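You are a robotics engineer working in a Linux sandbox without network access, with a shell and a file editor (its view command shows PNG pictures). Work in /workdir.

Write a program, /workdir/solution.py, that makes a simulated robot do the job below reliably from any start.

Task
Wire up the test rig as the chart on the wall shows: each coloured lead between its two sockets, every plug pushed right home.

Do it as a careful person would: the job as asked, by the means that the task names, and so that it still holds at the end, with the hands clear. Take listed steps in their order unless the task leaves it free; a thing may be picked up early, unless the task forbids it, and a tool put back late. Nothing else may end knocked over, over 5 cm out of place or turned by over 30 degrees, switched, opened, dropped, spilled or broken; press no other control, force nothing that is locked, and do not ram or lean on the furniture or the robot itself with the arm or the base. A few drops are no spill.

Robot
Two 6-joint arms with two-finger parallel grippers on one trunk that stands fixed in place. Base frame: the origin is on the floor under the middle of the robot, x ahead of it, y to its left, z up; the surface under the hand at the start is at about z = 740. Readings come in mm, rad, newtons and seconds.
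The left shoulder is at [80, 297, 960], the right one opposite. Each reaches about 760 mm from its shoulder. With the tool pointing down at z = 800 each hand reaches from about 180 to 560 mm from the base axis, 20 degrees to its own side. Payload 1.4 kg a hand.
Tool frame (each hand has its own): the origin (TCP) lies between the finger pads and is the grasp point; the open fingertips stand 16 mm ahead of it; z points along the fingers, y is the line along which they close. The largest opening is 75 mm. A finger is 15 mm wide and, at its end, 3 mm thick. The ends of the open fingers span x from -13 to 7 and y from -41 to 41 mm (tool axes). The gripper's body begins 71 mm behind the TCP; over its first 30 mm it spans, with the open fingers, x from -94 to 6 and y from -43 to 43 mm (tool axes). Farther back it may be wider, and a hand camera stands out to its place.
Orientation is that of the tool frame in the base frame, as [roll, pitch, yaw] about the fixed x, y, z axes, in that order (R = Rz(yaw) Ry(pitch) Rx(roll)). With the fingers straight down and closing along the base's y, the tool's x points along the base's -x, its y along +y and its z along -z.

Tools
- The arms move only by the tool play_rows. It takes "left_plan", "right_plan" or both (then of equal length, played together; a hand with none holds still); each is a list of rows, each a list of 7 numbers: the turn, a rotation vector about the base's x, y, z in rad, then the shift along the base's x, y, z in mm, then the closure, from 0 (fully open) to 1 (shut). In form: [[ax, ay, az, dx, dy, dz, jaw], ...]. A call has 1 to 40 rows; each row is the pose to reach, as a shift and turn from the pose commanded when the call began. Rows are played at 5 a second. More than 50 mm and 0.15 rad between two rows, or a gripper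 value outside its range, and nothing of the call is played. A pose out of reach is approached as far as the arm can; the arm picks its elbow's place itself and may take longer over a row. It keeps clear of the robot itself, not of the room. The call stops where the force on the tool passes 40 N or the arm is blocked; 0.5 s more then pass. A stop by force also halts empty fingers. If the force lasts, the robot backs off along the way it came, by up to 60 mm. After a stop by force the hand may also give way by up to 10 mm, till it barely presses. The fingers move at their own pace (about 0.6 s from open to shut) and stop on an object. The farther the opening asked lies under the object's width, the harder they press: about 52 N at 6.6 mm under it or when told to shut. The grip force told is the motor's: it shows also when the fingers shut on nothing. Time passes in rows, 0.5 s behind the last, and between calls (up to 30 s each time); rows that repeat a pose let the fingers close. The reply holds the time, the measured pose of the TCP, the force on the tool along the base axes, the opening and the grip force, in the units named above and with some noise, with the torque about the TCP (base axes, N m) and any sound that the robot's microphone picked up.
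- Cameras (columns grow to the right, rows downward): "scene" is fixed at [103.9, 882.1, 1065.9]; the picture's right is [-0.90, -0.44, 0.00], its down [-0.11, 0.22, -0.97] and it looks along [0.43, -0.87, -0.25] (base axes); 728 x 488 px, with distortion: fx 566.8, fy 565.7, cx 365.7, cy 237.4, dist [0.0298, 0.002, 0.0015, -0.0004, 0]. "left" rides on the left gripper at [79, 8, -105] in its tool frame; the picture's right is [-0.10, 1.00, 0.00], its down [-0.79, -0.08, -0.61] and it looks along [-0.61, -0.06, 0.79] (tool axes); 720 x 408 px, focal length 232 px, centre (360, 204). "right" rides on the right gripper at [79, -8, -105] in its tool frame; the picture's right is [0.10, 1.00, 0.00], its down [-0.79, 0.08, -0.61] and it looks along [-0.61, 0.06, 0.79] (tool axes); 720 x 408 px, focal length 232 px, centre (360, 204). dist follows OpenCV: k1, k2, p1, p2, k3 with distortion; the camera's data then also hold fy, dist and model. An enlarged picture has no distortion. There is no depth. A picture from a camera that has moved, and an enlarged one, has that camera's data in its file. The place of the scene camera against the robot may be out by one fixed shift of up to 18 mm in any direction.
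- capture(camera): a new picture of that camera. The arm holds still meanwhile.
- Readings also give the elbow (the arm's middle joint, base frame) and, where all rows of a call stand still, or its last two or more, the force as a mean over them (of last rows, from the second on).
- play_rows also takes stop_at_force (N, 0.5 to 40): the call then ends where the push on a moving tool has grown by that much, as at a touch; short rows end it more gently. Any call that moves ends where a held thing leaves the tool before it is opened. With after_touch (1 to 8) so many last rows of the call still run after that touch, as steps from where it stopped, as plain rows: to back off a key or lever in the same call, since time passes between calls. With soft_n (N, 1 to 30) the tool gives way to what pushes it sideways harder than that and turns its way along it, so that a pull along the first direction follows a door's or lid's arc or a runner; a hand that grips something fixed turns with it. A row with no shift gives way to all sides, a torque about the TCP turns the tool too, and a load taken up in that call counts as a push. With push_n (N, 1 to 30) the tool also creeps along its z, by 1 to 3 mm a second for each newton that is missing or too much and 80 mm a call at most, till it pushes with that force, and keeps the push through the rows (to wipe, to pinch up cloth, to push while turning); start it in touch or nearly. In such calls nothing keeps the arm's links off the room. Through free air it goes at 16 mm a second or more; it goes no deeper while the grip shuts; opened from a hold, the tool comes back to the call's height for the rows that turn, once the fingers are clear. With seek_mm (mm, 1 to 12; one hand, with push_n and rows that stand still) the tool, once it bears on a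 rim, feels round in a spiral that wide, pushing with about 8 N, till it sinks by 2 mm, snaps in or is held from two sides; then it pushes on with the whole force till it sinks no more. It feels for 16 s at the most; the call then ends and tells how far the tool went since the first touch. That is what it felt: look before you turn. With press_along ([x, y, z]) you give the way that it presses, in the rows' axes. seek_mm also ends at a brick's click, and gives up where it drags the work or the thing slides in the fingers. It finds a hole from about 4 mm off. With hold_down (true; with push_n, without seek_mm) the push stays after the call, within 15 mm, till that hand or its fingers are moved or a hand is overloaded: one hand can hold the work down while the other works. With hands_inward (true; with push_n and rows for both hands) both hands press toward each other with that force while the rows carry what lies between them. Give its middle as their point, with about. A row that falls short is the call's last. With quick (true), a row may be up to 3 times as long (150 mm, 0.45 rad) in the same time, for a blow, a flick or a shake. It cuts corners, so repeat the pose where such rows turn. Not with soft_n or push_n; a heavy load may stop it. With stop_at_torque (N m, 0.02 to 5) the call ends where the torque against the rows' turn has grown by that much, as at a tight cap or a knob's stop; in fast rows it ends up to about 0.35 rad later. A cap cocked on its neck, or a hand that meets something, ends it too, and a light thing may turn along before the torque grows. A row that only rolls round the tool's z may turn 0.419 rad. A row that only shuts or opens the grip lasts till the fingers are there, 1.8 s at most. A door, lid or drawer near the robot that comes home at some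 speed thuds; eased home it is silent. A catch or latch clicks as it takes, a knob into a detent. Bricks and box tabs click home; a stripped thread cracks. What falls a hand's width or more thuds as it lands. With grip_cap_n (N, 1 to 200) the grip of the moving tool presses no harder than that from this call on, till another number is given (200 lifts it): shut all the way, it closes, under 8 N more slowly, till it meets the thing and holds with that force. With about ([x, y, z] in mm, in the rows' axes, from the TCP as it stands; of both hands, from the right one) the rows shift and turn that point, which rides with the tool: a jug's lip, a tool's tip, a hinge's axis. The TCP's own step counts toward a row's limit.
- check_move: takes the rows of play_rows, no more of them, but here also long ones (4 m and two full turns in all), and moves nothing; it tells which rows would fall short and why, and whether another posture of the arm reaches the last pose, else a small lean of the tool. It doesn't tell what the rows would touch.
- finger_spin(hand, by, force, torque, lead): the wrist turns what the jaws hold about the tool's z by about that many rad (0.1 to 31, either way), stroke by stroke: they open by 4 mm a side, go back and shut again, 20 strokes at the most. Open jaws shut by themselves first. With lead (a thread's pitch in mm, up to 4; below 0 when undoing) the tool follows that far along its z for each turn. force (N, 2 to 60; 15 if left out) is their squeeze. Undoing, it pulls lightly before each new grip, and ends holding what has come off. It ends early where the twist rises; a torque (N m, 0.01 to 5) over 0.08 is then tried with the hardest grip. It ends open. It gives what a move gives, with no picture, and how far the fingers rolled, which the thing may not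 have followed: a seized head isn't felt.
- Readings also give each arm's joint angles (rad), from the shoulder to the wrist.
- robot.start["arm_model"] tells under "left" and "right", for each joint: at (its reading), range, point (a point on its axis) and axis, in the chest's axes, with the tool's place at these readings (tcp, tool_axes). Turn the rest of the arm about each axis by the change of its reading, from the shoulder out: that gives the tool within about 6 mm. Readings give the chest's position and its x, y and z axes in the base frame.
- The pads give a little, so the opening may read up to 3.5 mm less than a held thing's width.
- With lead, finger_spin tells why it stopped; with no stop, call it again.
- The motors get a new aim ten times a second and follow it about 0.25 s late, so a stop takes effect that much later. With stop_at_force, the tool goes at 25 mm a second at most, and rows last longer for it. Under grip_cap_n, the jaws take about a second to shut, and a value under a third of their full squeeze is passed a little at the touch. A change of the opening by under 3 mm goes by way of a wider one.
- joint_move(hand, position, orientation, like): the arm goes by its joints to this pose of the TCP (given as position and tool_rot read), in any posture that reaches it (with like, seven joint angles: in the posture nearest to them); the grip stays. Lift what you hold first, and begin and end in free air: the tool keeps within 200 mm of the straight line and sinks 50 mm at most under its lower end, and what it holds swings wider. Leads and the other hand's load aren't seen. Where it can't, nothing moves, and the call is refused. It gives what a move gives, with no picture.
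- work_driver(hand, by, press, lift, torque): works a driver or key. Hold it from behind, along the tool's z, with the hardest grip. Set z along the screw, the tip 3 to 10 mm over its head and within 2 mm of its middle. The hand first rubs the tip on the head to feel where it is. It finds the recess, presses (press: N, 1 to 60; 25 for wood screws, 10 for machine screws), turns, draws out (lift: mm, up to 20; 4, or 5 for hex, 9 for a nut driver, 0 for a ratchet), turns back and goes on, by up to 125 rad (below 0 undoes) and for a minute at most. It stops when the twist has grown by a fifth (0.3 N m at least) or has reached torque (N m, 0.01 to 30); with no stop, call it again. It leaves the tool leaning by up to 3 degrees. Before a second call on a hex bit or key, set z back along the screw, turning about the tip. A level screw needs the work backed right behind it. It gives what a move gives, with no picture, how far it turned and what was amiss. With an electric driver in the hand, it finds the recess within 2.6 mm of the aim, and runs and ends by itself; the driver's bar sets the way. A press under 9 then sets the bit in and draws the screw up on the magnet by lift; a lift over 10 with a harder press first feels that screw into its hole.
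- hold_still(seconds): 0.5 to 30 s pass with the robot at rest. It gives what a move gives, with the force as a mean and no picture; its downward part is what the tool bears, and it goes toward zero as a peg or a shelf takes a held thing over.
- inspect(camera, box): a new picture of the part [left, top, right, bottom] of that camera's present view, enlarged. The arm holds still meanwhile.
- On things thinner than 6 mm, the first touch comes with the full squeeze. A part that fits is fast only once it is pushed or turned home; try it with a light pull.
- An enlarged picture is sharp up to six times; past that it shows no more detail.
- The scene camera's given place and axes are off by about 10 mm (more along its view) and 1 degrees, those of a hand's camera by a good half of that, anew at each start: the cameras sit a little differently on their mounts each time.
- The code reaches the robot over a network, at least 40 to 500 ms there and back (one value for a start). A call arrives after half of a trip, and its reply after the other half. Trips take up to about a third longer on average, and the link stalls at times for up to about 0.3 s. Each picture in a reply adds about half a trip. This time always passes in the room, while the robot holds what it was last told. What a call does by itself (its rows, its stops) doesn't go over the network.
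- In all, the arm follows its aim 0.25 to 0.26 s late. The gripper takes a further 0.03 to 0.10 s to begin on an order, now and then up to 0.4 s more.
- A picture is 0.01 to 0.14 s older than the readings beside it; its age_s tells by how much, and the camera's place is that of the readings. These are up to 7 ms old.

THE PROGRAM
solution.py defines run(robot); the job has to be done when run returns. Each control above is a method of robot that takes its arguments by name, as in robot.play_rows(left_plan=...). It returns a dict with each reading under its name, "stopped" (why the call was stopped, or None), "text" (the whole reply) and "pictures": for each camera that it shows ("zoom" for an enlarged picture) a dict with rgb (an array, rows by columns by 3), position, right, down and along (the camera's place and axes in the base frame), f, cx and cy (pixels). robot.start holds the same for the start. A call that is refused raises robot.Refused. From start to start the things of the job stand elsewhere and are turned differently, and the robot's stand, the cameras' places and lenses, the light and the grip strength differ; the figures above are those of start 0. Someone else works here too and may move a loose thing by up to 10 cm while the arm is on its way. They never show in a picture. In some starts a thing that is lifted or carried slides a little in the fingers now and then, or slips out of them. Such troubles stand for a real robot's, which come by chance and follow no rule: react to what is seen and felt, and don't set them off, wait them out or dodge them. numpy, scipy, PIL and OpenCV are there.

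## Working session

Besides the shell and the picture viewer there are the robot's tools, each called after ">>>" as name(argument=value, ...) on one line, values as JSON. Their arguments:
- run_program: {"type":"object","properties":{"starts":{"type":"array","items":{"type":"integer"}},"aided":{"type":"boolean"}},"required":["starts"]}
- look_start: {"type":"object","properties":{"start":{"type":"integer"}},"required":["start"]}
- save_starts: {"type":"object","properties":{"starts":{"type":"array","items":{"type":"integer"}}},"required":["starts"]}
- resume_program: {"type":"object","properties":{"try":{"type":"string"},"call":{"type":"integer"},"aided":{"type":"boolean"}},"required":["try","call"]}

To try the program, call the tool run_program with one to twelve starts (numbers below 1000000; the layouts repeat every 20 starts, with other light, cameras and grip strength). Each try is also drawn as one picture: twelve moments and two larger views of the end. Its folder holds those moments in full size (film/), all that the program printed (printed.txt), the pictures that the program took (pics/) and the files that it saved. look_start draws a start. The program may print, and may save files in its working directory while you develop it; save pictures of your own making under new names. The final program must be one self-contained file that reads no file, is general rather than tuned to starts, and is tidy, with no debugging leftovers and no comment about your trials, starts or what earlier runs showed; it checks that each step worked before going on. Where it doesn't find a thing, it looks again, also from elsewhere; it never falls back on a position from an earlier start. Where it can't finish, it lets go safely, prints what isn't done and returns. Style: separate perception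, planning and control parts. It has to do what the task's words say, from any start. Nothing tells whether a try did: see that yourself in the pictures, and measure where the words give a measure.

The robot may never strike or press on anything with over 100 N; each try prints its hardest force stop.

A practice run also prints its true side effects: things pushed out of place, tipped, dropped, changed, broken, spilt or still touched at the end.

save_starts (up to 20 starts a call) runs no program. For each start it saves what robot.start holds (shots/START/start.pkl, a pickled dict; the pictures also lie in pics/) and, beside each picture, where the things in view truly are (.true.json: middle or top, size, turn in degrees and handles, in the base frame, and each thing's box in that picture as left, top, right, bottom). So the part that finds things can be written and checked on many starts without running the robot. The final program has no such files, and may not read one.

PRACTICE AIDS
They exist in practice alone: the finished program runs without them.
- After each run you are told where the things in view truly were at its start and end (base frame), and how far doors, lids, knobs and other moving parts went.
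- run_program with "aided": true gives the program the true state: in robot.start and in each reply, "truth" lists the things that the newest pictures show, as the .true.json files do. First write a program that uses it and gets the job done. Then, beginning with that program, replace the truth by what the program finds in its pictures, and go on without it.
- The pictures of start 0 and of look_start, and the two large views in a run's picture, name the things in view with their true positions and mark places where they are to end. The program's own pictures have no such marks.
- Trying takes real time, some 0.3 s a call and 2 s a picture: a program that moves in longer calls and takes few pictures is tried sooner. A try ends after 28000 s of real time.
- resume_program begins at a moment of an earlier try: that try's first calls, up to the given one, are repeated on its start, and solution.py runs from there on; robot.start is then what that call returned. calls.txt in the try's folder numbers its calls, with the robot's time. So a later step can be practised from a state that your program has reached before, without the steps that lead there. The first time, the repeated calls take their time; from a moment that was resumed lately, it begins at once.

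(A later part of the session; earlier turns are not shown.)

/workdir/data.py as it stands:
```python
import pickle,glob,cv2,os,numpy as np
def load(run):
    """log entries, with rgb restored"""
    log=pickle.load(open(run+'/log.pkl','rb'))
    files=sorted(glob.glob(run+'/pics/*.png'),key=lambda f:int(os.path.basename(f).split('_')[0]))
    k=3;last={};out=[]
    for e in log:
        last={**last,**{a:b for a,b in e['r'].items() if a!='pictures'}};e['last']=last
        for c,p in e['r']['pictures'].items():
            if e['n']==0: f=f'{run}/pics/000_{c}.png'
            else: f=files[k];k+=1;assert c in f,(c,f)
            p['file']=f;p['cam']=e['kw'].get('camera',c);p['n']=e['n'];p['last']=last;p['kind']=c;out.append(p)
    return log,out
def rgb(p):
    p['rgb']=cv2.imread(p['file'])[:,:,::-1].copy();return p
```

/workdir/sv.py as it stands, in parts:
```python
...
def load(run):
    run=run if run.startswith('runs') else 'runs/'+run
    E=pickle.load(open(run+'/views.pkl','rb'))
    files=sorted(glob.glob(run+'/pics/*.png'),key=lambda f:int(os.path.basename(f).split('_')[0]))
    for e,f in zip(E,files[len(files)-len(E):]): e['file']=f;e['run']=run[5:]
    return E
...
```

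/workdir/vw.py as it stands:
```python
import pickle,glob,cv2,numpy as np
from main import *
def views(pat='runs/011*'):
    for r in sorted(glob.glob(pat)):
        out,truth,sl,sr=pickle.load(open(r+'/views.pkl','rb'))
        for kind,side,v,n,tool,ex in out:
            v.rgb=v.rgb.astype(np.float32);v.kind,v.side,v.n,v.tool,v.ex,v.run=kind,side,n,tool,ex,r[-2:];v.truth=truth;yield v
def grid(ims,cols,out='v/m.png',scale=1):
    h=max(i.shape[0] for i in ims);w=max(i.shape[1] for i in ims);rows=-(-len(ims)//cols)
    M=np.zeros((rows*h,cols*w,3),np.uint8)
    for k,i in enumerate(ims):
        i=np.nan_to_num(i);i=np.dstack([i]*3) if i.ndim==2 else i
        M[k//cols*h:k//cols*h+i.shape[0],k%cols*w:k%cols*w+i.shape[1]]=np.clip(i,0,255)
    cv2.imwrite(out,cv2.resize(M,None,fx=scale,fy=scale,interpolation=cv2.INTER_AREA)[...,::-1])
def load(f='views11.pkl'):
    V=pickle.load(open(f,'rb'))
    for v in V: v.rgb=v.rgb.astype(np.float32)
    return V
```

View /workdir/v/m.png

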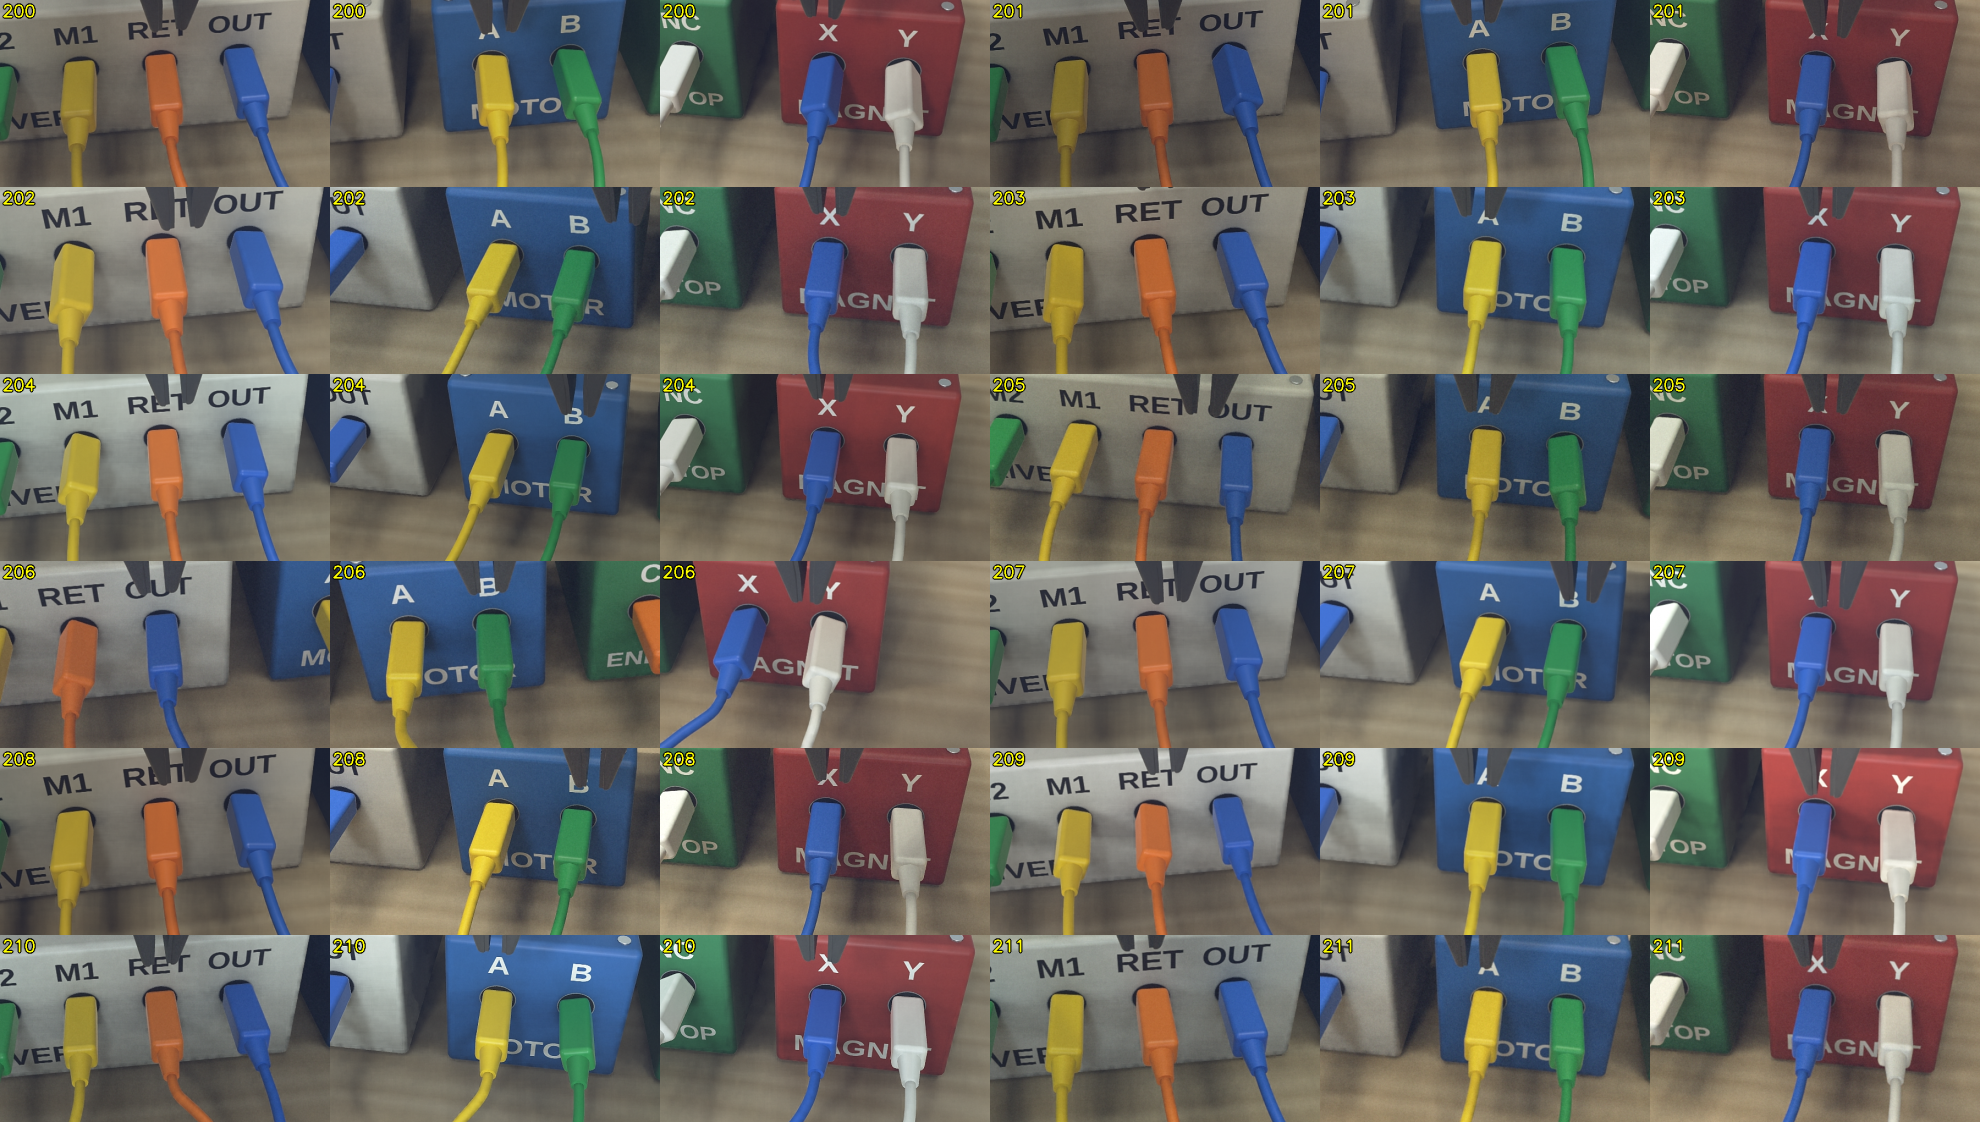

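>>> run_program(starts=[212,213,214,215,216,217,218,219,226,230,237,239])

```text
start 212: the program ran to its end; ended at 999 s after 516 calls; force stops 0; side effects: none; picture: runs/027_start212/film.png
truly, at the start (base frame, mm): green test lead middle [402.0, 233.0, 743.0]; green test plug middle [485.0, 309.0, 746.0], turned -59.0 degrees; green test plug middle [506.0, 273.0, 746.0], turned -59.0 degrees; red test lead middle [382.0, 183.0, 743.0]; red test plug middle [494.0, 188.0, 746.0], turned -96.0 degrees; red test plug middle [488.0, 148.0, 746.0], turned -98.0 degrees; white test lead middle [362.0, 53.0, 742.0]; white test plug middle [461.0, 105.0, 746.0], turned -73.0 degrees; white test plug middle [473.0, 65.0, 746.0], turned -78.0 degrees; black test lead middle [354.0, -21.0, 742.0]; black test plug middle [457.0, 6.0, 746.0], turned -85.0 degrees; black test plug middle [469.0, -23.0, 746.0], turned -89.0 degrees; orange test lead middle [343.0, -109.0, 742.0]; orange test plug middle [448.0, -71.0, 746.0], turned -81.0 degrees; orange test plug middle [455.0, -112.0, 746.0], turned -81.0 degrees; yellow test lead middle [316.0, -196.0, 742.0]
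truly, at the end (base frame, mm): green test lead middle [485.0, 39.0, 780.0]; green test plug middle [536.0, -107.0, 782.0], turned -92.0 degrees; green test plug middle [536.0, 88.0, 782.0], turned -90.0 degrees; red test lead middle [474.0, 196.0, 782.0]; red test plug middle [536.0, 309.0, 782.0], turned -88.0 degrees; red test plug middle [536.0, 152.0, 782.0], turned -90.0 degrees; white test lead middle [437.0, -248.0, 764.0]; white test plug middle [536.0, -296.0, 782.0], turned -90.0 degrees; white test plug middle [536.0, -202.0, 782.0], turned -90.0 degrees; black test lead middle [447.0, 196.0, 777.0]; black test plug middle [536.0, 184.0, 782.0], turned -90.0 degrees; black test plug middle [536.0, 278.0, 782.0], turned -90.0 degrees; orange test lead middle [440.0, -73.0, 762.0]; orange test plug middle [536.0, 24.0, 782.0], turned -90.0 degrees; orange test plug middle [536.0, -170.0, 782.0], turned -90.0 degrees; yellow test lead middle [442.0, -9.0, 768.0]
All leads are wired.

start 213: the program ran to its end; ended at 1262 s after 669 calls; force stops 0; side effects: none; picture: runs/027_start213/film.png
truly, at the start (base frame, mm): green test lead middle [346.0, 424.0, 742.0]; green test plug middle [453.0, 389.0, 746.0], turned -119.0 degrees; green test plug middle [432.0, 352.0, 746.0], turned -119.0 degrees; red test lead middle [364.0, 283.0, 742.0]; red test plug middle [473.0, 307.0, 746.0], turned -89.0 degrees; red test plug middle [474.0, 265.0, 746.0], turned -89.0 degrees; white test lead middle [369.0, 181.0, 742.0]; white test plug middle [475.0, 218.0, 746.0], turned -82.0 degrees; white test plug middle [481.0, 176.0, 746.0], turned -82.0 degrees; black test lead middle [325.0, 94.0, 742.0]; black test plug middle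 [434.0, 117.0, 746.0], turned -89.0 degrees; black test plug middle [435.0, 75.0, 746.0], turned -89.0 degrees; orange test lead middle [330.0, -4.0, 742.0]; orange test plug middle [438.0, 26.0, 746.0], turned -85.0 degrees; orange test plug middle [441.0, -15.0, 746.0], turned -85.0 degrees; yellow test lead middle [310.0, -89.0, 742.0]
truly, at the end (base frame, mm): green test lead middle [456.0, 91.0, 765.0]; green test plug middle [536.0, -8.0, 782.0], turned -91.0 degrees; green test plug middle [536.0, 188.0, 782.0], turned -90.0 degrees; red test lead middle [434.0, 331.0, 762.0]; red test plug middle [536.0, 410.0, 782.0], turned -90.0 degrees; red test plug middle [536.0, 252.0, 782.0], turned -90.0 degrees; white test lead middle [437.0, -148.0, 763.0]; white test plug middle [536.0, -196.0, 782.0], turned -90.0 degrees; white test plug middle [536.0, -102.0, 782.0], turned -90.0 degrees; black test lead middle [436.0, 331.0, 765.0]; black test plug middle [536.0, 284.0, 782.0], turned -90.0 degrees; black test plug middle [536.0, 378.0, 782.0], turned -90.0 degrees; orange test lead middle [439.0, 26.0, 762.0]; orange test plug middle [536.0, 123.0, 782.0], turned -89.0 degrees; orange test plug middle [536.0, -70.0, 782.0], turned -90.0 degrees; yellow test lead middle [441.0, 92.0, 767.0]
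Setback: the yellow plug does not find DRIVER M1
All leads are wired.

start 214: the program ran to its end; ended at 1279 s after 621 calls; force stops 0; side effects: none; picture: runs/027_start214/film.png
truly, at the start (base frame, mm): green test lead middle [287.0, 401.0, 742.0]; green test plug middle [397.0, 418.0, 746.0], turned -92.0 degrees; green test plug middle [396.0, 376.0, 746.0], turned -92.0 degrees; red test lead middle [373.0, 364.0, 743.0]; red test plug middle [484.0, 365.0, 746.0], turned -100.0 degrees; red test plug middle [477.0, 324.0, 746.0], turned -100.0 degrees; white test lead middle [391.0, 286.0, 742.0]; white test plug middle [500.0, 261.0, 746.0], turned -114.0 degrees; white test plug middle [483.0, 222.0, 746.0], turned -114.0 degrees; black test lead middle [329.0, 141.0, 742.0]; black test plug middle [436.0, 174.0, 746.0], turned -84.0 degrees; black test plug middle [440.0, 132.0, 746.0], turned -84.0 degrees; orange test lead middle [350.0, 44.0, 742.0]; orange test plug middle [460.0, 64.0, 746.0], turned -90.0 degrees; orange test plug middle [459.0, 22.0, 746.0], turned -90.0 degrees; yellow test lead middle [290.0, -62.0, 742.0]
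truly, at the end (base frame, mm): green test lead middle [460.0, 173.0, 775.0]; green test plug middle [536.0, 42.0, 782.0], turned -91.0 degrees; green test plug middle [536.0, 238.0, 782.0], turned -90.0 degrees; red test lead middle [450.0, 346.0, 782.0]; red test plug middle [536.0, 460.0, 782.0], turned -89.0 degrees; red test plug middle [536.0, 302.0, 782.0], turned -90.0 degrees; white test lead middle [437.0, -100.0, 763.0]; white test plug middle [536.0, -146.0, 782.0], turned -90.0 degrees; white test plug middle [536.0, -52.0, 782.0], turned -89.0 degrees; black test lead middle [438.0, 378.0, 762.0]; black test plug middle [536.0, 334.0, 782.0], turned -90.0 degrees; black test plug middle [536.0, 428.0, 782.0], turned -90.0 degrees; orange test lead middle [440.0, 77.0, 763.0]; orange test plug middle [536.0, 174.0, 782.0], turned -90.0 degrees; orange test plug middle [536.0, -20.0, 782.0], turned -90.0 degrees; yellow test lead middle [433.0, 141.0, 760.0]
All leads are wired.

start 215: the program ran to its end; ended at 3567 s after 1599 calls; force stops 0; side effects: none; picture: runs/027_start215/film.png
truly, at the start (base frame, mm): green test lead middle [357.0, 425.0, 742.0]; green test plug middle [468.0, 408.0, 746.0], turned -110.0 degrees; green test plug middle [454.0, 368.0, 746.0], turned -110.0 degrees; red test lead middle [357.0, 315.0, 742.0]; red test plug middle [469.0, 322.0, 746.0], turned -97.0 degrees; red test plug middle [463.0, 281.0, 746.0], turned -97.0 degrees; white test lead middle [378.0, 220.0, 742.0]; white test plug middle [489.0, 209.0, 746.0], turned -106.0 degrees; white test plug middle [477.0, 168.0, 746.0], turned -106.0 degrees; black test lead middle [377.0, 104.0, 742.0]; black test plug middle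 [489.0, 107.0, 746.0], turned -99.0 degrees; black test plug middle [482.0, 65.0, 746.0], turned -99.0 degrees; orange test lead middle [368.0, -12.0, 744.0]; orange test plug middle [476.0, 21.0, 746.0], turned -83.0 degrees; orange test plug middle [478.0, -20.0, 746.0], turned -85.0 degrees; yellow test lead middle [320.0, -63.0, 743.0]
truly, at the end (base frame, mm): green test lead middle [460.0, 94.0, 788.0]; green test plug middle [536.0, -8.0, 782.0], turned -91.0 degrees; green test plug middle [536.0, 188.0, 782.0], turned -90.0 degrees; red test lead middle [434.0, 331.0, 763.0]; red test plug middle [536.0, 410.0, 782.0], turned -90.0 degrees; red test plug middle [536.0, 252.0, 782.0], turned -91.0 degrees; white test lead middle [437.0, -150.0, 764.0]; white test plug middle [536.0, -196.0, 782.0], turned -90.0 degrees; white test plug middle [536.0, -102.0, 782.0], turned -90.0 degrees; black test lead middle [437.0, 330.0, 765.0]; black test plug middle [536.0, 284.0, 782.0], turned -90.0 degrees; black test plug middle [536.0, 378.0, 782.0], turned -90.0 degrees; orange test lead middle [473.0, -31.0, 768.0]; orange test plug middle [525.0, 92.0, 754.0], turned 154.0 degrees; orange test plug middle [536.0, -70.0, 782.0], turned -90.0 degrees; yellow test lead middle [462.0, 71.0, 802.0]
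Setback: no loose orange plug is to be seen
Setback: the fingers missed the orange plug
Setback: the orange plug hangs among other leads
Setback: the fingers missed the orange plug
Not done: no plug is seen to be home in DRIVER RET

start 216: the program ran to its end; ended at 1198 s after 581 calls; force stops 0; side effects: none; picture: runs/027_start216/film.png
truly, at the start (base frame, mm): green test lead middle [346.0, 315.0, 742.0]; green test plug middle [445.0, 367.0, 746.0], turned -73.0 degrees; green test plug middle [458.0, 327.0, 746.0], turned -73.0 degrees; red test lead middle [372.0, 245.0, 742.0]; red test plug middle [482.0, 267.0, 746.0], turned -90.0 degrees; red test plug middle [482.0, 225.0, 746.0], turned -90.0 degrees; white test lead middle [342.0, 166.0, 744.0]; white test plug middle [459.0, 153.0, 746.0], turned -101.0 degrees; white test plug middle [437.0, 125.0, 746.0], turned -99.0 degrees; black test lead middle [339.0, 110.0, 742.0]; black test plug middle [439.0, 67.0, 746.0], turned -124.0 degrees; black test plug middle [421.0, 30.0, 746.0], turned -125.0 degrees; orange test lead middle [383.0, -36.0, 742.0]; orange test plug middle [494.0, -24.0, 746.0], turned -94.0 degrees; orange test plug middle [491.0, -66.0, 746.0], turned -94.0 degrees; yellow test lead middle [389.0, -121.0, 742.0]
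truly, at the end (base frame, mm): green test lead middle [455.0, 41.0, 765.0]; green test plug middle [536.0, -58.0, 782.0], turned -90.0 degrees; green test plug middle [536.0, 138.0, 782.0], turned -90.0 degrees; red test lead middle [434.0, 281.0, 763.0]; red test plug middle [536.0, 360.0, 782.0], turned -90.0 degrees; red test plug middle [536.0, 202.0, 782.0], turned -90.0 degrees; white test lead middle [437.0, -199.0, 763.0]; white test plug middle [536.0, -246.0, 782.0], turned -90.0 degrees; white test plug middle [536.0, -152.0, 782.0], turned -90.0 degrees; black test lead middle [436.0, 279.0, 764.0]; black test plug middle [536.0, 234.0, 782.0], turned -90.0 degrees; black test plug middle [536.0, 328.0, 782.0], turned -90.0 degrees; orange test lead middle [440.0, -24.0, 762.0]; orange test plug middle [536.0, 74.0, 782.0], turned -90.0 degrees; orange test plug middle [536.0, -120.0, 782.0], turned -90.0 degrees; yellow test lead middle [442.0, 40.0, 768.0]
All leads are wired.

start 217: the program ran to its end; ended at 1412 s after 674 calls; force stops 0; side effects: none; picture: runs/027_start217/film.png
truly, at the start (base frame, mm): green test lead middle [271.0, 380.0, 742.0]; green test plug middle [383.0, 381.0, 746.0], turned -100.0 degrees; green test plug middle [376.0, 340.0, 746.0], turned -100.0 degrees; red test lead middle [273.0, 255.0, 742.0]; red test plug middle [381.0, 286.0, 746.0], turned -85.0 degrees; red test plug middle [384.0, 244.0, 746.0], turned -85.0 degrees; white test lead middle [298.0, 162.0, 742.0]; white test plug middle [400.0, 207.0, 746.0], turned -73.0 degrees; white test plug middle [410.0, 168.0, 746.0], turned -78.0 degrees; black test lead middle [261.0, 82.0, 754.0]; black test plug middle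 [363.0, 111.0, 746.0], turned -179.0 degrees; black test plug middle [372.0, 85.0, 746.0], turned 156.0 degrees; orange test lead middle [312.0, 56.0, 743.0]; orange test plug middle [423.0, 52.0, 746.0], turned -103.0 degrees; orange test plug middle [415.0, 11.0, 746.0], turned -106.0 degrees; yellow test lead middle [258.0, -65.0, 742.0]
truly, at the end (base frame, mm): green test lead middle [400.0, 91.0, 773.0]; green test plug middle [486.0, -8.0, 782.0], turned -91.0 degrees; green test plug middle [486.0, 188.0, 782.0], turned -90.0 degrees; red test lead middle [384.0, 331.0, 762.0]; red test plug middle [486.0, 410.0, 782.0], turned -90.0 degrees; red test plug middle [486.0, 252.0, 781.0], turned -90.0 degrees; white test lead middle [387.0, -150.0, 764.0]; white test plug middle [486.0, -196.0, 782.0], turned -90.0 degrees; white test plug middle [486.0, -102.0, 782.0], turned -89.0 degrees; black test lead middle [442.0, 266.0, 779.0]; black test plug middle [486.0, 283.0, 782.0], turned -103.0 degrees; black test plug middle [486.0, 377.0, 782.0], turned -88.0 degrees; orange test lead middle [451.0, 79.0, 779.0]; orange test plug middle [486.0, -69.0, 782.0], turned -93.0 degrees; orange test plug middle [486.0, 124.0, 781.0], turned -91.0 degrees; yellow test lead middle [394.0, 90.0, 762.0]
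All leads are wired.

start 218: the program ran to its end; ended at 1349 s after 728 calls; force stops 0; side effects: none; picture: runs/027_start218/film.png
truly, at the start (base frame, mm): green test lead middle [333.0, 255.0, 742.0]; green test plug middle [438.0, 300.0, 746.0], turned -72.0 degrees; green test plug middle [440.0, 267.0, 746.0], turned -72.0 degrees; red test lead middle [375.0, 165.0, 742.0]; red test plug middle [483.0, 196.0, 746.0], turned -83.0 degrees; red test plug middle [486.0, 158.0, 746.0], turned -86.0 degrees; white test lead middle [373.0, 64.0, 742.0]; white test plug middle [481.0, 94.0, 746.0], turned -86.0 degrees; white test plug middle [484.0, 52.0, 746.0], turned -86.0 degrees; black test lead middle [371.0, -9.0, 742.0]; black test plug middle [481.0, 15.0, 746.0], turned -88.0 degrees; black test plug middle [482.0, -27.0, 746.0], turned -88.0 degrees; orange test lead middle [365.0, -97.0, 742.0]; orange test plug middle [473.0, -67.0, 746.0], turned -84.0 degrees; orange test plug middle [477.0, -109.0, 746.0], turned -87.0 degrees; yellow test lead middle [308.0, -207.0, 743.0]
truly, at the end (base frame, mm): green test lead middle [456.0, -10.0, 765.0]; green test plug middle [536.0, -108.0, 782.0], turned -91.0 degrees; green test plug middle [536.0, 88.0, 782.0], turned -90.0 degrees; red test lead middle [434.0, 231.0, 763.0]; red test plug middle [536.0, 310.0, 782.0], turned -90.0 degrees; red test plug middle [536.0, 152.0, 782.0], turned -90.0 degrees; white test lead middle [438.0, -250.0, 764.0]; white test plug middle [536.0, -296.0, 782.0], turned -90.0 degrees; white test plug middle [536.0, -202.0, 782.0], turned -90.0 degrees; black test lead middle [437.0, 228.0, 765.0]; black test plug middle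 [536.0, 184.0, 782.0], turned -90.0 degrees; black test plug middle [536.0, 278.0, 782.0], turned -90.0 degrees; orange test lead middle [441.0, -77.0, 758.0]; orange test plug middle [536.0, 24.0, 782.0], turned -90.0 degrees; orange test plug middle [536.0, -170.0, 782.0], turned -90.0 degrees; yellow test lead middle [443.0, -9.0, 777.0]
Setback: the blue plug does not find DRIVER OUT
Setback: the yellow plug hangs among other leads
All leads are wired.

start 219: the program ran to its end; ended at 1321 s after 741 calls; force stops 0; side effects: none; picture: runs/027_start219/film.png
truly, at the start (base frame, mm): green test lead middle [315.0, 310.0, 744.0]; green test plug middle [385.0, 392.0, 746.0], turned -58.0 degrees; green test plug middle [418.0, 365.0, 746.0], turned -53.0 degrees; red test lead middle [327.0, 285.0, 745.0]; red test plug middle [429.0, 302.0, 746.0], turned -97.0 degrees; red test plug middle [444.0, 260.0, 746.0], turned -95.0 degrees; white test lead middle [311.0, 217.0, 742.0]; white test plug middle [423.0, 206.0, 746.0], turned -106.0 degrees; white test plug middle [411.0, 166.0, 746.0], turned -106.0 degrees; black test lead middle [335.0, 58.0, 743.0]; black test plug middle [435.0, 112.0, 746.0], turned -73.0 degrees; black test plug middle [444.0, 71.0, 746.0], turned -73.0 degrees; orange test lead middle [318.0, 6.0, 743.0]; orange test plug middle [424.0, 35.0, 746.0], turned -83.0 degrees; orange test plug middle [430.0, -5.0, 746.0], turned -87.0 degrees; yellow test lead middle [250.0, -110.0, 742.0]
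truly, at the end (base frame, mm): green test lead middle [426.0, 134.0, 779.0]; green test plug middle [486.0, -7.0, 782.0], turned -92.0 degrees; green test plug middle [486.0, 188.0, 782.0], turned -91.0 degrees; red test lead middle [425.0, 282.0, 780.0]; red test plug middle [486.0, 409.0, 782.0], turned -88.0 degrees; red test plug middle [486.0, 252.0, 782.0], turned -90.0 degrees; white test lead middle [387.0, -148.0, 763.0]; white test plug middle [486.0, -196.0, 782.0], turned -90.0 degrees; white test plug middle [486.0, -102.0, 782.0], turned -90.0 degrees; black test lead middle [426.0, 276.0, 780.0]; black test plug middle [486.0, 284.0, 782.0], turned -90.0 degrees; black test plug middle [486.0, 378.0, 782.0], turned 7.0 degrees; orange test lead middle [390.0, 26.0, 761.0]; orange test plug middle [486.0, 124.0, 782.0], turned -89.0 degrees; orange test plug middle [486.0, -70.0, 782.0], turned -91.0 degrees; yellow test lead middle [393.0, 91.0, 762.0]
All leads are wired.

start 226: the program ran to its end; ended at 1300 s after 684 calls; force stops 0; side effects: none; picture: runs/027_start226/film.png
truly, at the start (base frame, mm): green test lead middle [368.0, 435.0, 742.0]; green test plug middle [478.0, 458.0, 746.0], turned -89.0 degrees; green test plug middle [479.0, 416.0, 746.0], turned -89.0 degrees; red test lead middle [378.0, 348.0, 742.0]; red test plug middle [487.0, 373.0, 746.0], turned -88.0 degrees; red test plug middle [489.0, 331.0, 746.0], turned -88.0 degrees; white test lead middle [362.0, 254.0, 742.0]; white test plug middle [474.0, 254.0, 746.0], turned -101.0 degrees; white test plug middle [467.0, 213.0, 746.0], turned -101.0 degrees; black test lead middle [392.0, 163.0, 743.0]; black test plug middle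 [503.0, 165.0, 746.0], turned -100.0 degrees; black test plug middle [495.0, 124.0, 746.0], turned -100.0 degrees; orange test lead middle [270.0, 142.0, 742.0]; orange test plug middle [382.0, 145.0, 746.0], turned -100.0 degrees; orange test plug middle [375.0, 103.0, 746.0], turned -100.0 degrees; yellow test lead middle [364.0, 7.0, 742.0]
truly, at the end (base frame, mm): green test lead middle [454.0, 140.0, 766.0]; green test plug middle [536.0, 42.0, 782.0], turned -90.0 degrees; green test plug middle [536.0, 238.0, 782.0], turned -90.0 degrees; red test lead middle [434.0, 381.0, 763.0]; red test plug middle [536.0, 460.0, 782.0], turned -90.0 degrees; red test plug middle [536.0, 302.0, 782.0], turned -90.0 degrees; white test lead middle [443.0, -88.0, 758.0]; white test plug middle [536.0, -146.0, 782.0], turned -91.0 degrees; white test plug middle [536.0, -52.0, 782.0], turned -90.0 degrees; black test lead middle [440.0, 381.0, 764.0]; black test plug middle [536.0, 334.0, 782.0], turned -90.0 degrees; black test plug middle [536.0, 428.0, 782.0], turned -90.0 degrees; orange test lead middle [455.0, 77.0, 763.0]; orange test plug middle [536.0, -20.0, 782.0], turned -90.0 degrees; orange test plug middle [536.0, 174.0, 782.0], turned -89.0 degrees; yellow test lead middle [441.0, 140.0, 770.0]
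Setback: something holds the right hand back
Setback: something holds the right hand back
Setback: something holds the right hand back
All leads are wired.

start 230: the program ran to its end; ended at 1641 s after 884 calls; force stops 0; side effects: none; picture: runs/027_start230/film.png
truly, at the start (base frame, mm): green test lead middle [381.0, 298.0, 742.0]; green test plug middle [486.0, 337.0, 746.0], turned -80.0 degrees; green test plug middle [493.0, 295.0, 746.0], turned -80.0 degrees; red test lead middle [337.0, 150.0, 743.0]; red test plug middle [428.0, 209.0, 746.0], turned -75.0 degrees; red test plug middle [450.0, 171.0, 746.0], turned -68.0 degrees; white test lead middle [327.0, 121.0, 745.0]; white test plug middle [439.0, 107.0, 746.0], turned -106.0 degrees; white test plug middle [424.0, 68.0, 746.0], turned -105.0 degrees; black test lead middle [314.0, -16.0, 742.0]; black test plug middle [418.0, 26.0, 746.0], turned -79.0 degrees; black test plug middle [426.0, -16.0, 746.0], turned -79.0 degrees; orange test lead middle [325.0, -109.0, 744.0]; orange test plug middle [426.0, -59.0, 746.0], turned -75.0 degrees; orange test plug middle [435.0, -100.0, 746.0], turned -75.0 degrees; yellow test lead middle [288.0, -168.0, 743.0]
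truly, at the end (base frame, mm): green test lead middle [453.0, -13.0, 766.0]; green test plug middle [536.0, -108.0, 782.0], turned -90.0 degrees; green test plug middle [536.0, 88.0, 782.0], turned -90.0 degrees; red test lead middle [436.0, 223.0, 762.0]; red test plug middle [536.0, 310.0, 782.0], turned -90.0 degrees; red test plug middle [536.0, 152.0, 782.0], turned -90.0 degrees; white test lead middle [443.0, -231.0, 768.0]; white test plug middle [536.0, -296.0, 782.0], turned -90.0 degrees; white test plug middle [536.0, -202.0, 782.0], turned -89.0 degrees; black test lead middle [437.0, 227.0, 765.0]; black test plug middle [536.0, 184.0, 782.0], turned -90.0 degrees; black test plug middle [536.0, 278.0, 782.0], turned -90.0 degrees; orange test lead middle [439.0, -73.0, 767.0]; orange test plug middle [536.0, 24.0, 782.0], turned -89.0 degrees; orange test plug middle [536.0, -170.0, 782.0], turned -90.0 degrees; yellow test lead middle [438.0, -31.0, 770.0]
Setback: no arm can take the blue plug
Setback: something holds the right hand back
Setback: no arm can take the yellow plug
All leads are wired.

start 237: the program ran to its end; ended at 1171 s after 640 calls; force stops 0; side effects: none; picture: runs/027_start237/film.png
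truly, at the start (base frame, mm): green test lead middle [271.0, 380.0, 742.0]; green test plug middle [383.0, 381.0, 746.0], turned -100.0 degrees; green test plug middle [376.0, 340.0, 746.0], turned -100.0 degrees; red test lead middle [273.0, 255.0, 742.0]; red test plug middle [381.0, 286.0, 746.0], turned -85.0 degrees; red test plug middle [384.0, 244.0, 746.0], turned -85.0 degrees; white test lead middle [298.0, 162.0, 742.0]; white test plug middle [400.0, 207.0, 746.0], turned -73.0 degrees; white test plug middle [410.0, 168.0, 746.0], turned -78.0 degrees; black test lead middle [261.0, 82.0, 754.0]; black test plug middle [363.0, 111.0, 746.0], turned -179.0 degrees; black test plug middle [372.0, 85.0, 746.0], turned 156.0 degrees; orange test lead middle [312.0, 56.0, 743.0]; orange test plug middle [423.0, 52.0, 746.0], turned -103.0 degrees; orange test plug middle [415.0, 11.0, 746.0], turned -106.0 degrees; yellow test lead middle [258.0, -65.0, 742.0]
truly, at the end (base frame, mm): green test lead middle [405.0, 90.0, 765.0]; green test plug middle [486.0, -8.0, 782.0], turned -90.0 degrees; green test plug middle [486.0, 188.0, 782.0], turned -90.0 degrees; red test lead middle [384.0, 331.0, 762.0]; red test plug middle [486.0, 410.0, 782.0], turned -90.0 degrees; red test plug middle [486.0, 252.0, 782.0], turned -90.0 degrees; white test lead middle [387.0, -149.0, 764.0]; white test plug middle [486.0, -196.0, 782.0], turned -90.0 degrees; white test plug middle [486.0, -102.0, 782.0], turned -90.0 degrees; black test lead middle [390.0, 320.0, 769.0]; black test plug middle [486.0, 284.0, 782.0], turned -72.0 degrees; black test plug middle [486.0, 378.0, 782.0], turned -89.0 degrees; orange test lead middle [389.0, 29.0, 770.0]; orange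 test plug middle [486.0, -70.0, 782.0], turned 90.0 degrees; orange test plug middle [486.0, 124.0, 782.0], turned -89.0 degrees; yellow test lead middle [391.0, 89.0, 769.0]
Setback: the orange plug hangs among other leads
Setback: the orange plug hangs among other leads
All leads are wired.

start 239: the program ran to its end; ended at 1123 s after 645 calls; force stops 0; side effects: none; picture: runs/027_start239/film.png
truly, at the start (base frame, mm): green test lead middle [315.0, 310.0, 744.0]; green test plug middle [385.0, 392.0, 746.0], turned -58.0 degrees; green test plug middle [418.0, 365.0, 746.0], turned -53.0 degrees; red test lead middle [327.0, 285.0, 745.0]; red test plug middle [429.0, 302.0, 746.0], turned -97.0 degrees; red test plug middle [444.0, 260.0, 746.0], turned -95.0 degrees; white test lead middle [311.0, 217.0, 742.0]; white test plug middle [423.0, 206.0, 746.0], turned -106.0 degrees; white test plug middle [411.0, 166.0, 746.0], turned -106.0 degrees; black test lead middle [335.0, 58.0, 743.0]; black test plug middle [435.0, 112.0, 746.0], turned -73.0 degrees; black test plug middle [444.0, 71.0, 746.0], turned -73.0 degrees; orange test lead middle [318.0, 6.0, 743.0]; orange test plug middle [424.0, 35.0, 746.0], turned -83.0 degrees; orange test plug middle [430.0, -5.0, 746.0], turned -87.0 degrees; yellow test lead middle [250.0, -110.0, 742.0]
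truly, at the end (base frame, mm): green test lead middle [428.0, 136.0, 776.0]; green test plug middle [486.0, -7.0, 782.0], turned -92.0 degrees; green test plug middle [486.0, 188.0, 782.0], turned -90.0 degrees; red test lead middle [427.0, 281.0, 778.0]; red test plug middle [486.0, 409.0, 782.0], turned -88.0 degrees; red test plug middle [485.0, 252.0, 782.0], turned -90.0 degrees; white test lead middle [387.0, -149.0, 763.0]; white test plug middle [486.0, -196.0, 782.0], turned -90.0 degrees; white test plug middle [486.0, -102.0, 782.0], turned -90.0 degrees; black test lead middle [428.0, 277.0, 775.0]; black test plug middle [485.0, 284.0, 782.0], turned -90.0 degrees; black test plug middle [486.0, 378.0, 782.0], turned -89.0 degrees; orange test lead middle [405.0, 28.0, 764.0]; orange test plug middle [486.0, -70.0, 782.0], turned -90.0 degrees; orange test plug middle [486.0, 123.0, 782.0], turned -88.0 degrees; yellow test lead middle [393.0, 91.0, 764.0]
Setback: no arm can take the orange plug
All leads are wired.
```

View /workdir/runs/027_start215/film.png

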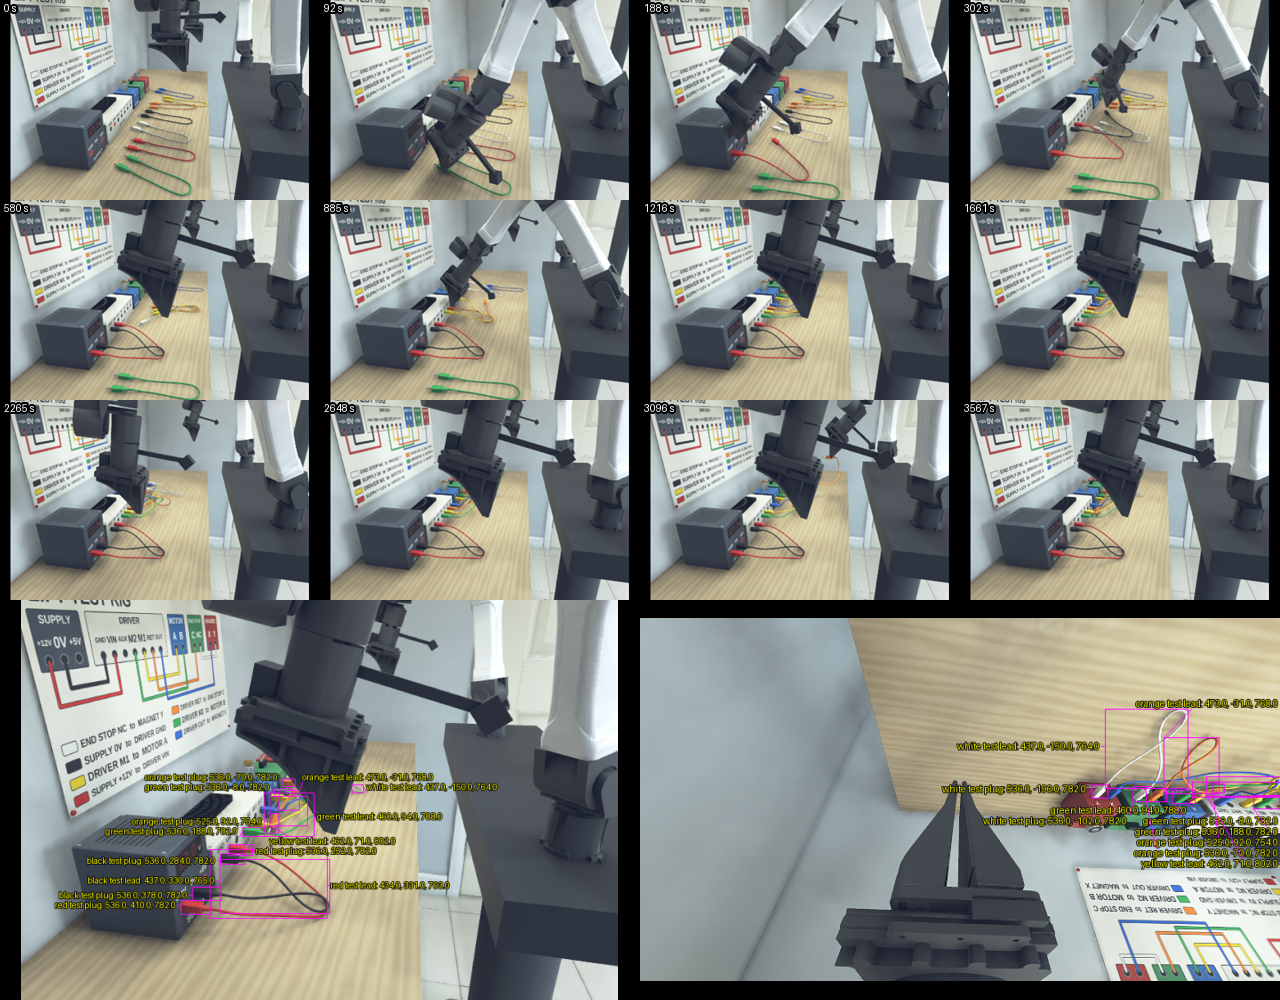

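```bash
cd /workdir && cp solution.py bak/solution_v1.py; ls runs/027_start215 runs/027_start215/film; ls runs/027_start215/pics | grep -c png; head -5 runs/027_start215/calls.txt; cat rp.py | head -30; cat devlib.py
```

```text
runs/027_start215:
calls.txt
film
film.png
pics
printed.txt
solution.py

runs/027_start215/film:
00_0s.png
01_92s.png
02_188s.png
03_302s.png
04_580s.png
05_885s.png
06_1216s.png
07_1661s.png
08_2265s.png
09_2648s.png
10_3096s.png
11_3567s.png
501
1 2.1 s play_rows
2 2.4 s inspect
3 6.2 s play_rows
4 6.4 s inspect
5 9.2 s play_rows
"""offline replay of perception"""
import data,pickle,glob,numpy as np,cv2
from main import *
np.set_printoptions(precision=2,suppress=True,linewidth=200)
class Fake:
    def __init__(s,run):
        s.log,s.pics=data.load(run);s.start=s.log[0]['r'];s.pics=s.pics[3:]
    def capture(s,camera): return {'pictures':{camera:s.cur}}
    def inspect(s,camera,box): return {'pictures':{'zoom':s.cur}}
    def shots(s):
        s.arms={h:Arm(s,h) for h in('left','right')}
        for p in s.pics:
            s.cur=data.rgb(dict(p));a=s.arms[p['cam']];a.read(p['last'])
            yield a,p,a.snap(None if p['kind']!='zoom' else (0,0,1,1))
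import numpy as np, pickle, time
from scipy.spatial.transform import Rotation as Rot
np.set_printoptions(precision=2,suppress=True,linewidth=200)
DOWN=np.diag([-1.,1,-1])
def ori(yaw,tilt,roll=0):
    return (Rot.from_euler('z',yaw,degrees=True)*Rot.from_euler('x',roll,degrees=True)*Rot.from_euler('y',-tilt,degrees=True)).as_matrix()@DOWN
class Log:
    """wraps robot, logs all replies (without pixels)"""
    def __init__(s,robot):
        s.r=robot; s.start=robot.start; s.Refused=robot.Refused; s.n=0; s.log=[s.strip('start',{},robot.start)]; s.last=dict(robot.start)
    def strip(s,name,kw,r):
        d={k:v for k,v in r.items() if k!='pictures'}
        d['pictures']={c:{a:b for a,b in p.items() if a!='rgb'} for c,p in r.get('pictures',{}).items()}
        return dict(n=s.n,name=name,kw=kw,r=d)
    def __getattr__(s,name):
        f=getattr(s.r,name)
        def g(**kw):
            s.n+=1
            r=f(**kw); s.log.append(s.strip(name,kw,r)); s.last.update({k:v for k,v in r.items() if k!='pictures'}); return r
        return g
    def save(s): pickle.dump(s.log,open('log.pkl','wb'))
class Arm:
    def __init__(s,robot,h):
        s.robot=robot;s.h=h;s.jaw=0.
        s.cp,s.cR=s.p,s.R
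    @property
    def p(s): return np.array(s.robot.last[s.h+'_position'])
    @property
    def R(s): return Rot.from_euler('xyz',s.robot.last[s.h+'_tool_rot']).as_matrix()
    @property
    def F(s): return np.array(s.robot.last[s.h+'_contact_force'])
    def rel(s,d,w=(0,0,0),jaw=None,step=35,hold=0,n=None,**kw):
        d=np.array(d,float);w=np.array(w,float)
        if jaw is not None: s.jaw=jaw
        if n is None: n=int(max(1,np.ceil(np.linalg.norm(d)/step),np.ceil(np.linalg.norm(w)/.11)))
        rows=[[*map(float,w*i/n),*map(float,d*i/n),s.jaw] for i in range(1,n+1)]
        rows+=[rows[-1]]*hold
        r=s.robot.play_rows(**{s.h+'_plan':rows},**kw)
        s.cp=s.cp+d;s.cR=Rot.from_rotvec(w).as_matrix()@s.cR
        if r['stopped']: print('stopped',r['stopped'])
        return r
    def cmd(s,p,R,**kw):
        return s.rel(np.array(p)-s.cp,Rot.from_matrix(R@s.cR.T).as_rotvec(),**kw)
    def go(s,p,R,**kw):
        return s.rel(np.array(p)-s.p,Rot.from_matrix(R@s.R.T).as_rotvec(),**kw)
    def err(s): return s.p-s.cp, np.degrees(Rot.from_matrix(s.R@s.cR.T).as_rotvec())
def both(L,Rr,pl,pr,hold=2):
    D=[(np.array(p,float)-a.cp,Rot.from_matrix(R@a.cR.T).as_rotvec()) for a,(p,R) in ((L,pl),(Rr,pr))]
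    n=int(max(max(np.ceil(np.linalg.norm(d)/45),np.ceil(np.linalg.norm(w)/.14),1) for d,w in D))
    pl_={}
    for a,(d,w) in zip((L,Rr),D):
        rows=[[*map(float,w*i/n),*map(float,d*i/n),a.jaw] for i in range(1,n+1)]
        pl_[a.h+'_plan']=rows+[rows[-1]]*hold
        a.cp=a.cp+d;a.cR=Rot.from_rotvec(w).as_matrix()@a.cR
    r=L.robot.play_rows(**pl_)
    if r['stopped']: print('stopped',r['stopped'])

def keep(name,robot,*objs):
    """pickle objs (arms, panel, ...) without the robot"""
    import io
    class P(pickle.Pickler):
        def persistent_id(s,o): return 'robot' if o is robot else None
    with open(name+'.ck','wb') as f: P(f).dump(objs)
    print('CHECKPOINT',name,'call',robot.n)
def restore(path,robot):
    class U(pickle.Unpickler):
        def persistent_load(s,i): return robot
    return U(open(path,'rb')).load()
```

```bash
cd /workdir && cat > pv.py <<'E'
"""pv.py RUN COLS SCALE a-b[z|w][:step] -> v/m.png (by call number, for runs without a trace)"""
import sys,glob,os,cv2,numpy as np
from vw import grid
run='runs/'+sys.argv[1]
F=sorted(glob.glob(run+'/pics/*.png'),key=lambda f:int(os.path.basename(f).split('_')[0]))
C=[l.split() for l in open(run+'/calls.txt') if l.split()[-1] in('capture','inspect')]
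F=F[len(F)-len(C):];ims=[]
for a in sys.argv[4:]:
    a,_,st=a.partition(':');kind=a[-1] if a[-1] in'zw' else '';lo,_,hi=a.rstrip('zw').partition('-')
    S=[(c,f) for c,f in zip(C,F) if int(lo)<=int(c[0])<=int(hi or lo) and kind in('','z' if 'zoom' in f else 'w')]
    for c,f in S[::int(st or 1)]:
        im=np.ascontiguousarray(cv2.imread(f)[::-1,::-1,::-1]);t='%s %ss'%(c[0],c[1].split('.')[0])
        cv2.putText(im,t,(4,30),0,1,(0,0,0),5);cv2.putText(im,t,(4,30),0,1,(255,255,0),2);ims.append(im)
grid(ims,int(sys.argv[2]),'v/m.png',float(sys.argv[3]));print(len(ims))
E
awk '$2>800 && $2<803 || $2>1214 && $2<1218' runs/027_start215/calls.txt; python3 pv.py 027_start215 6 0.45 380-640z
```

```text
398 802.1 s play_rows
617 1215.7 s play_rows
35
```

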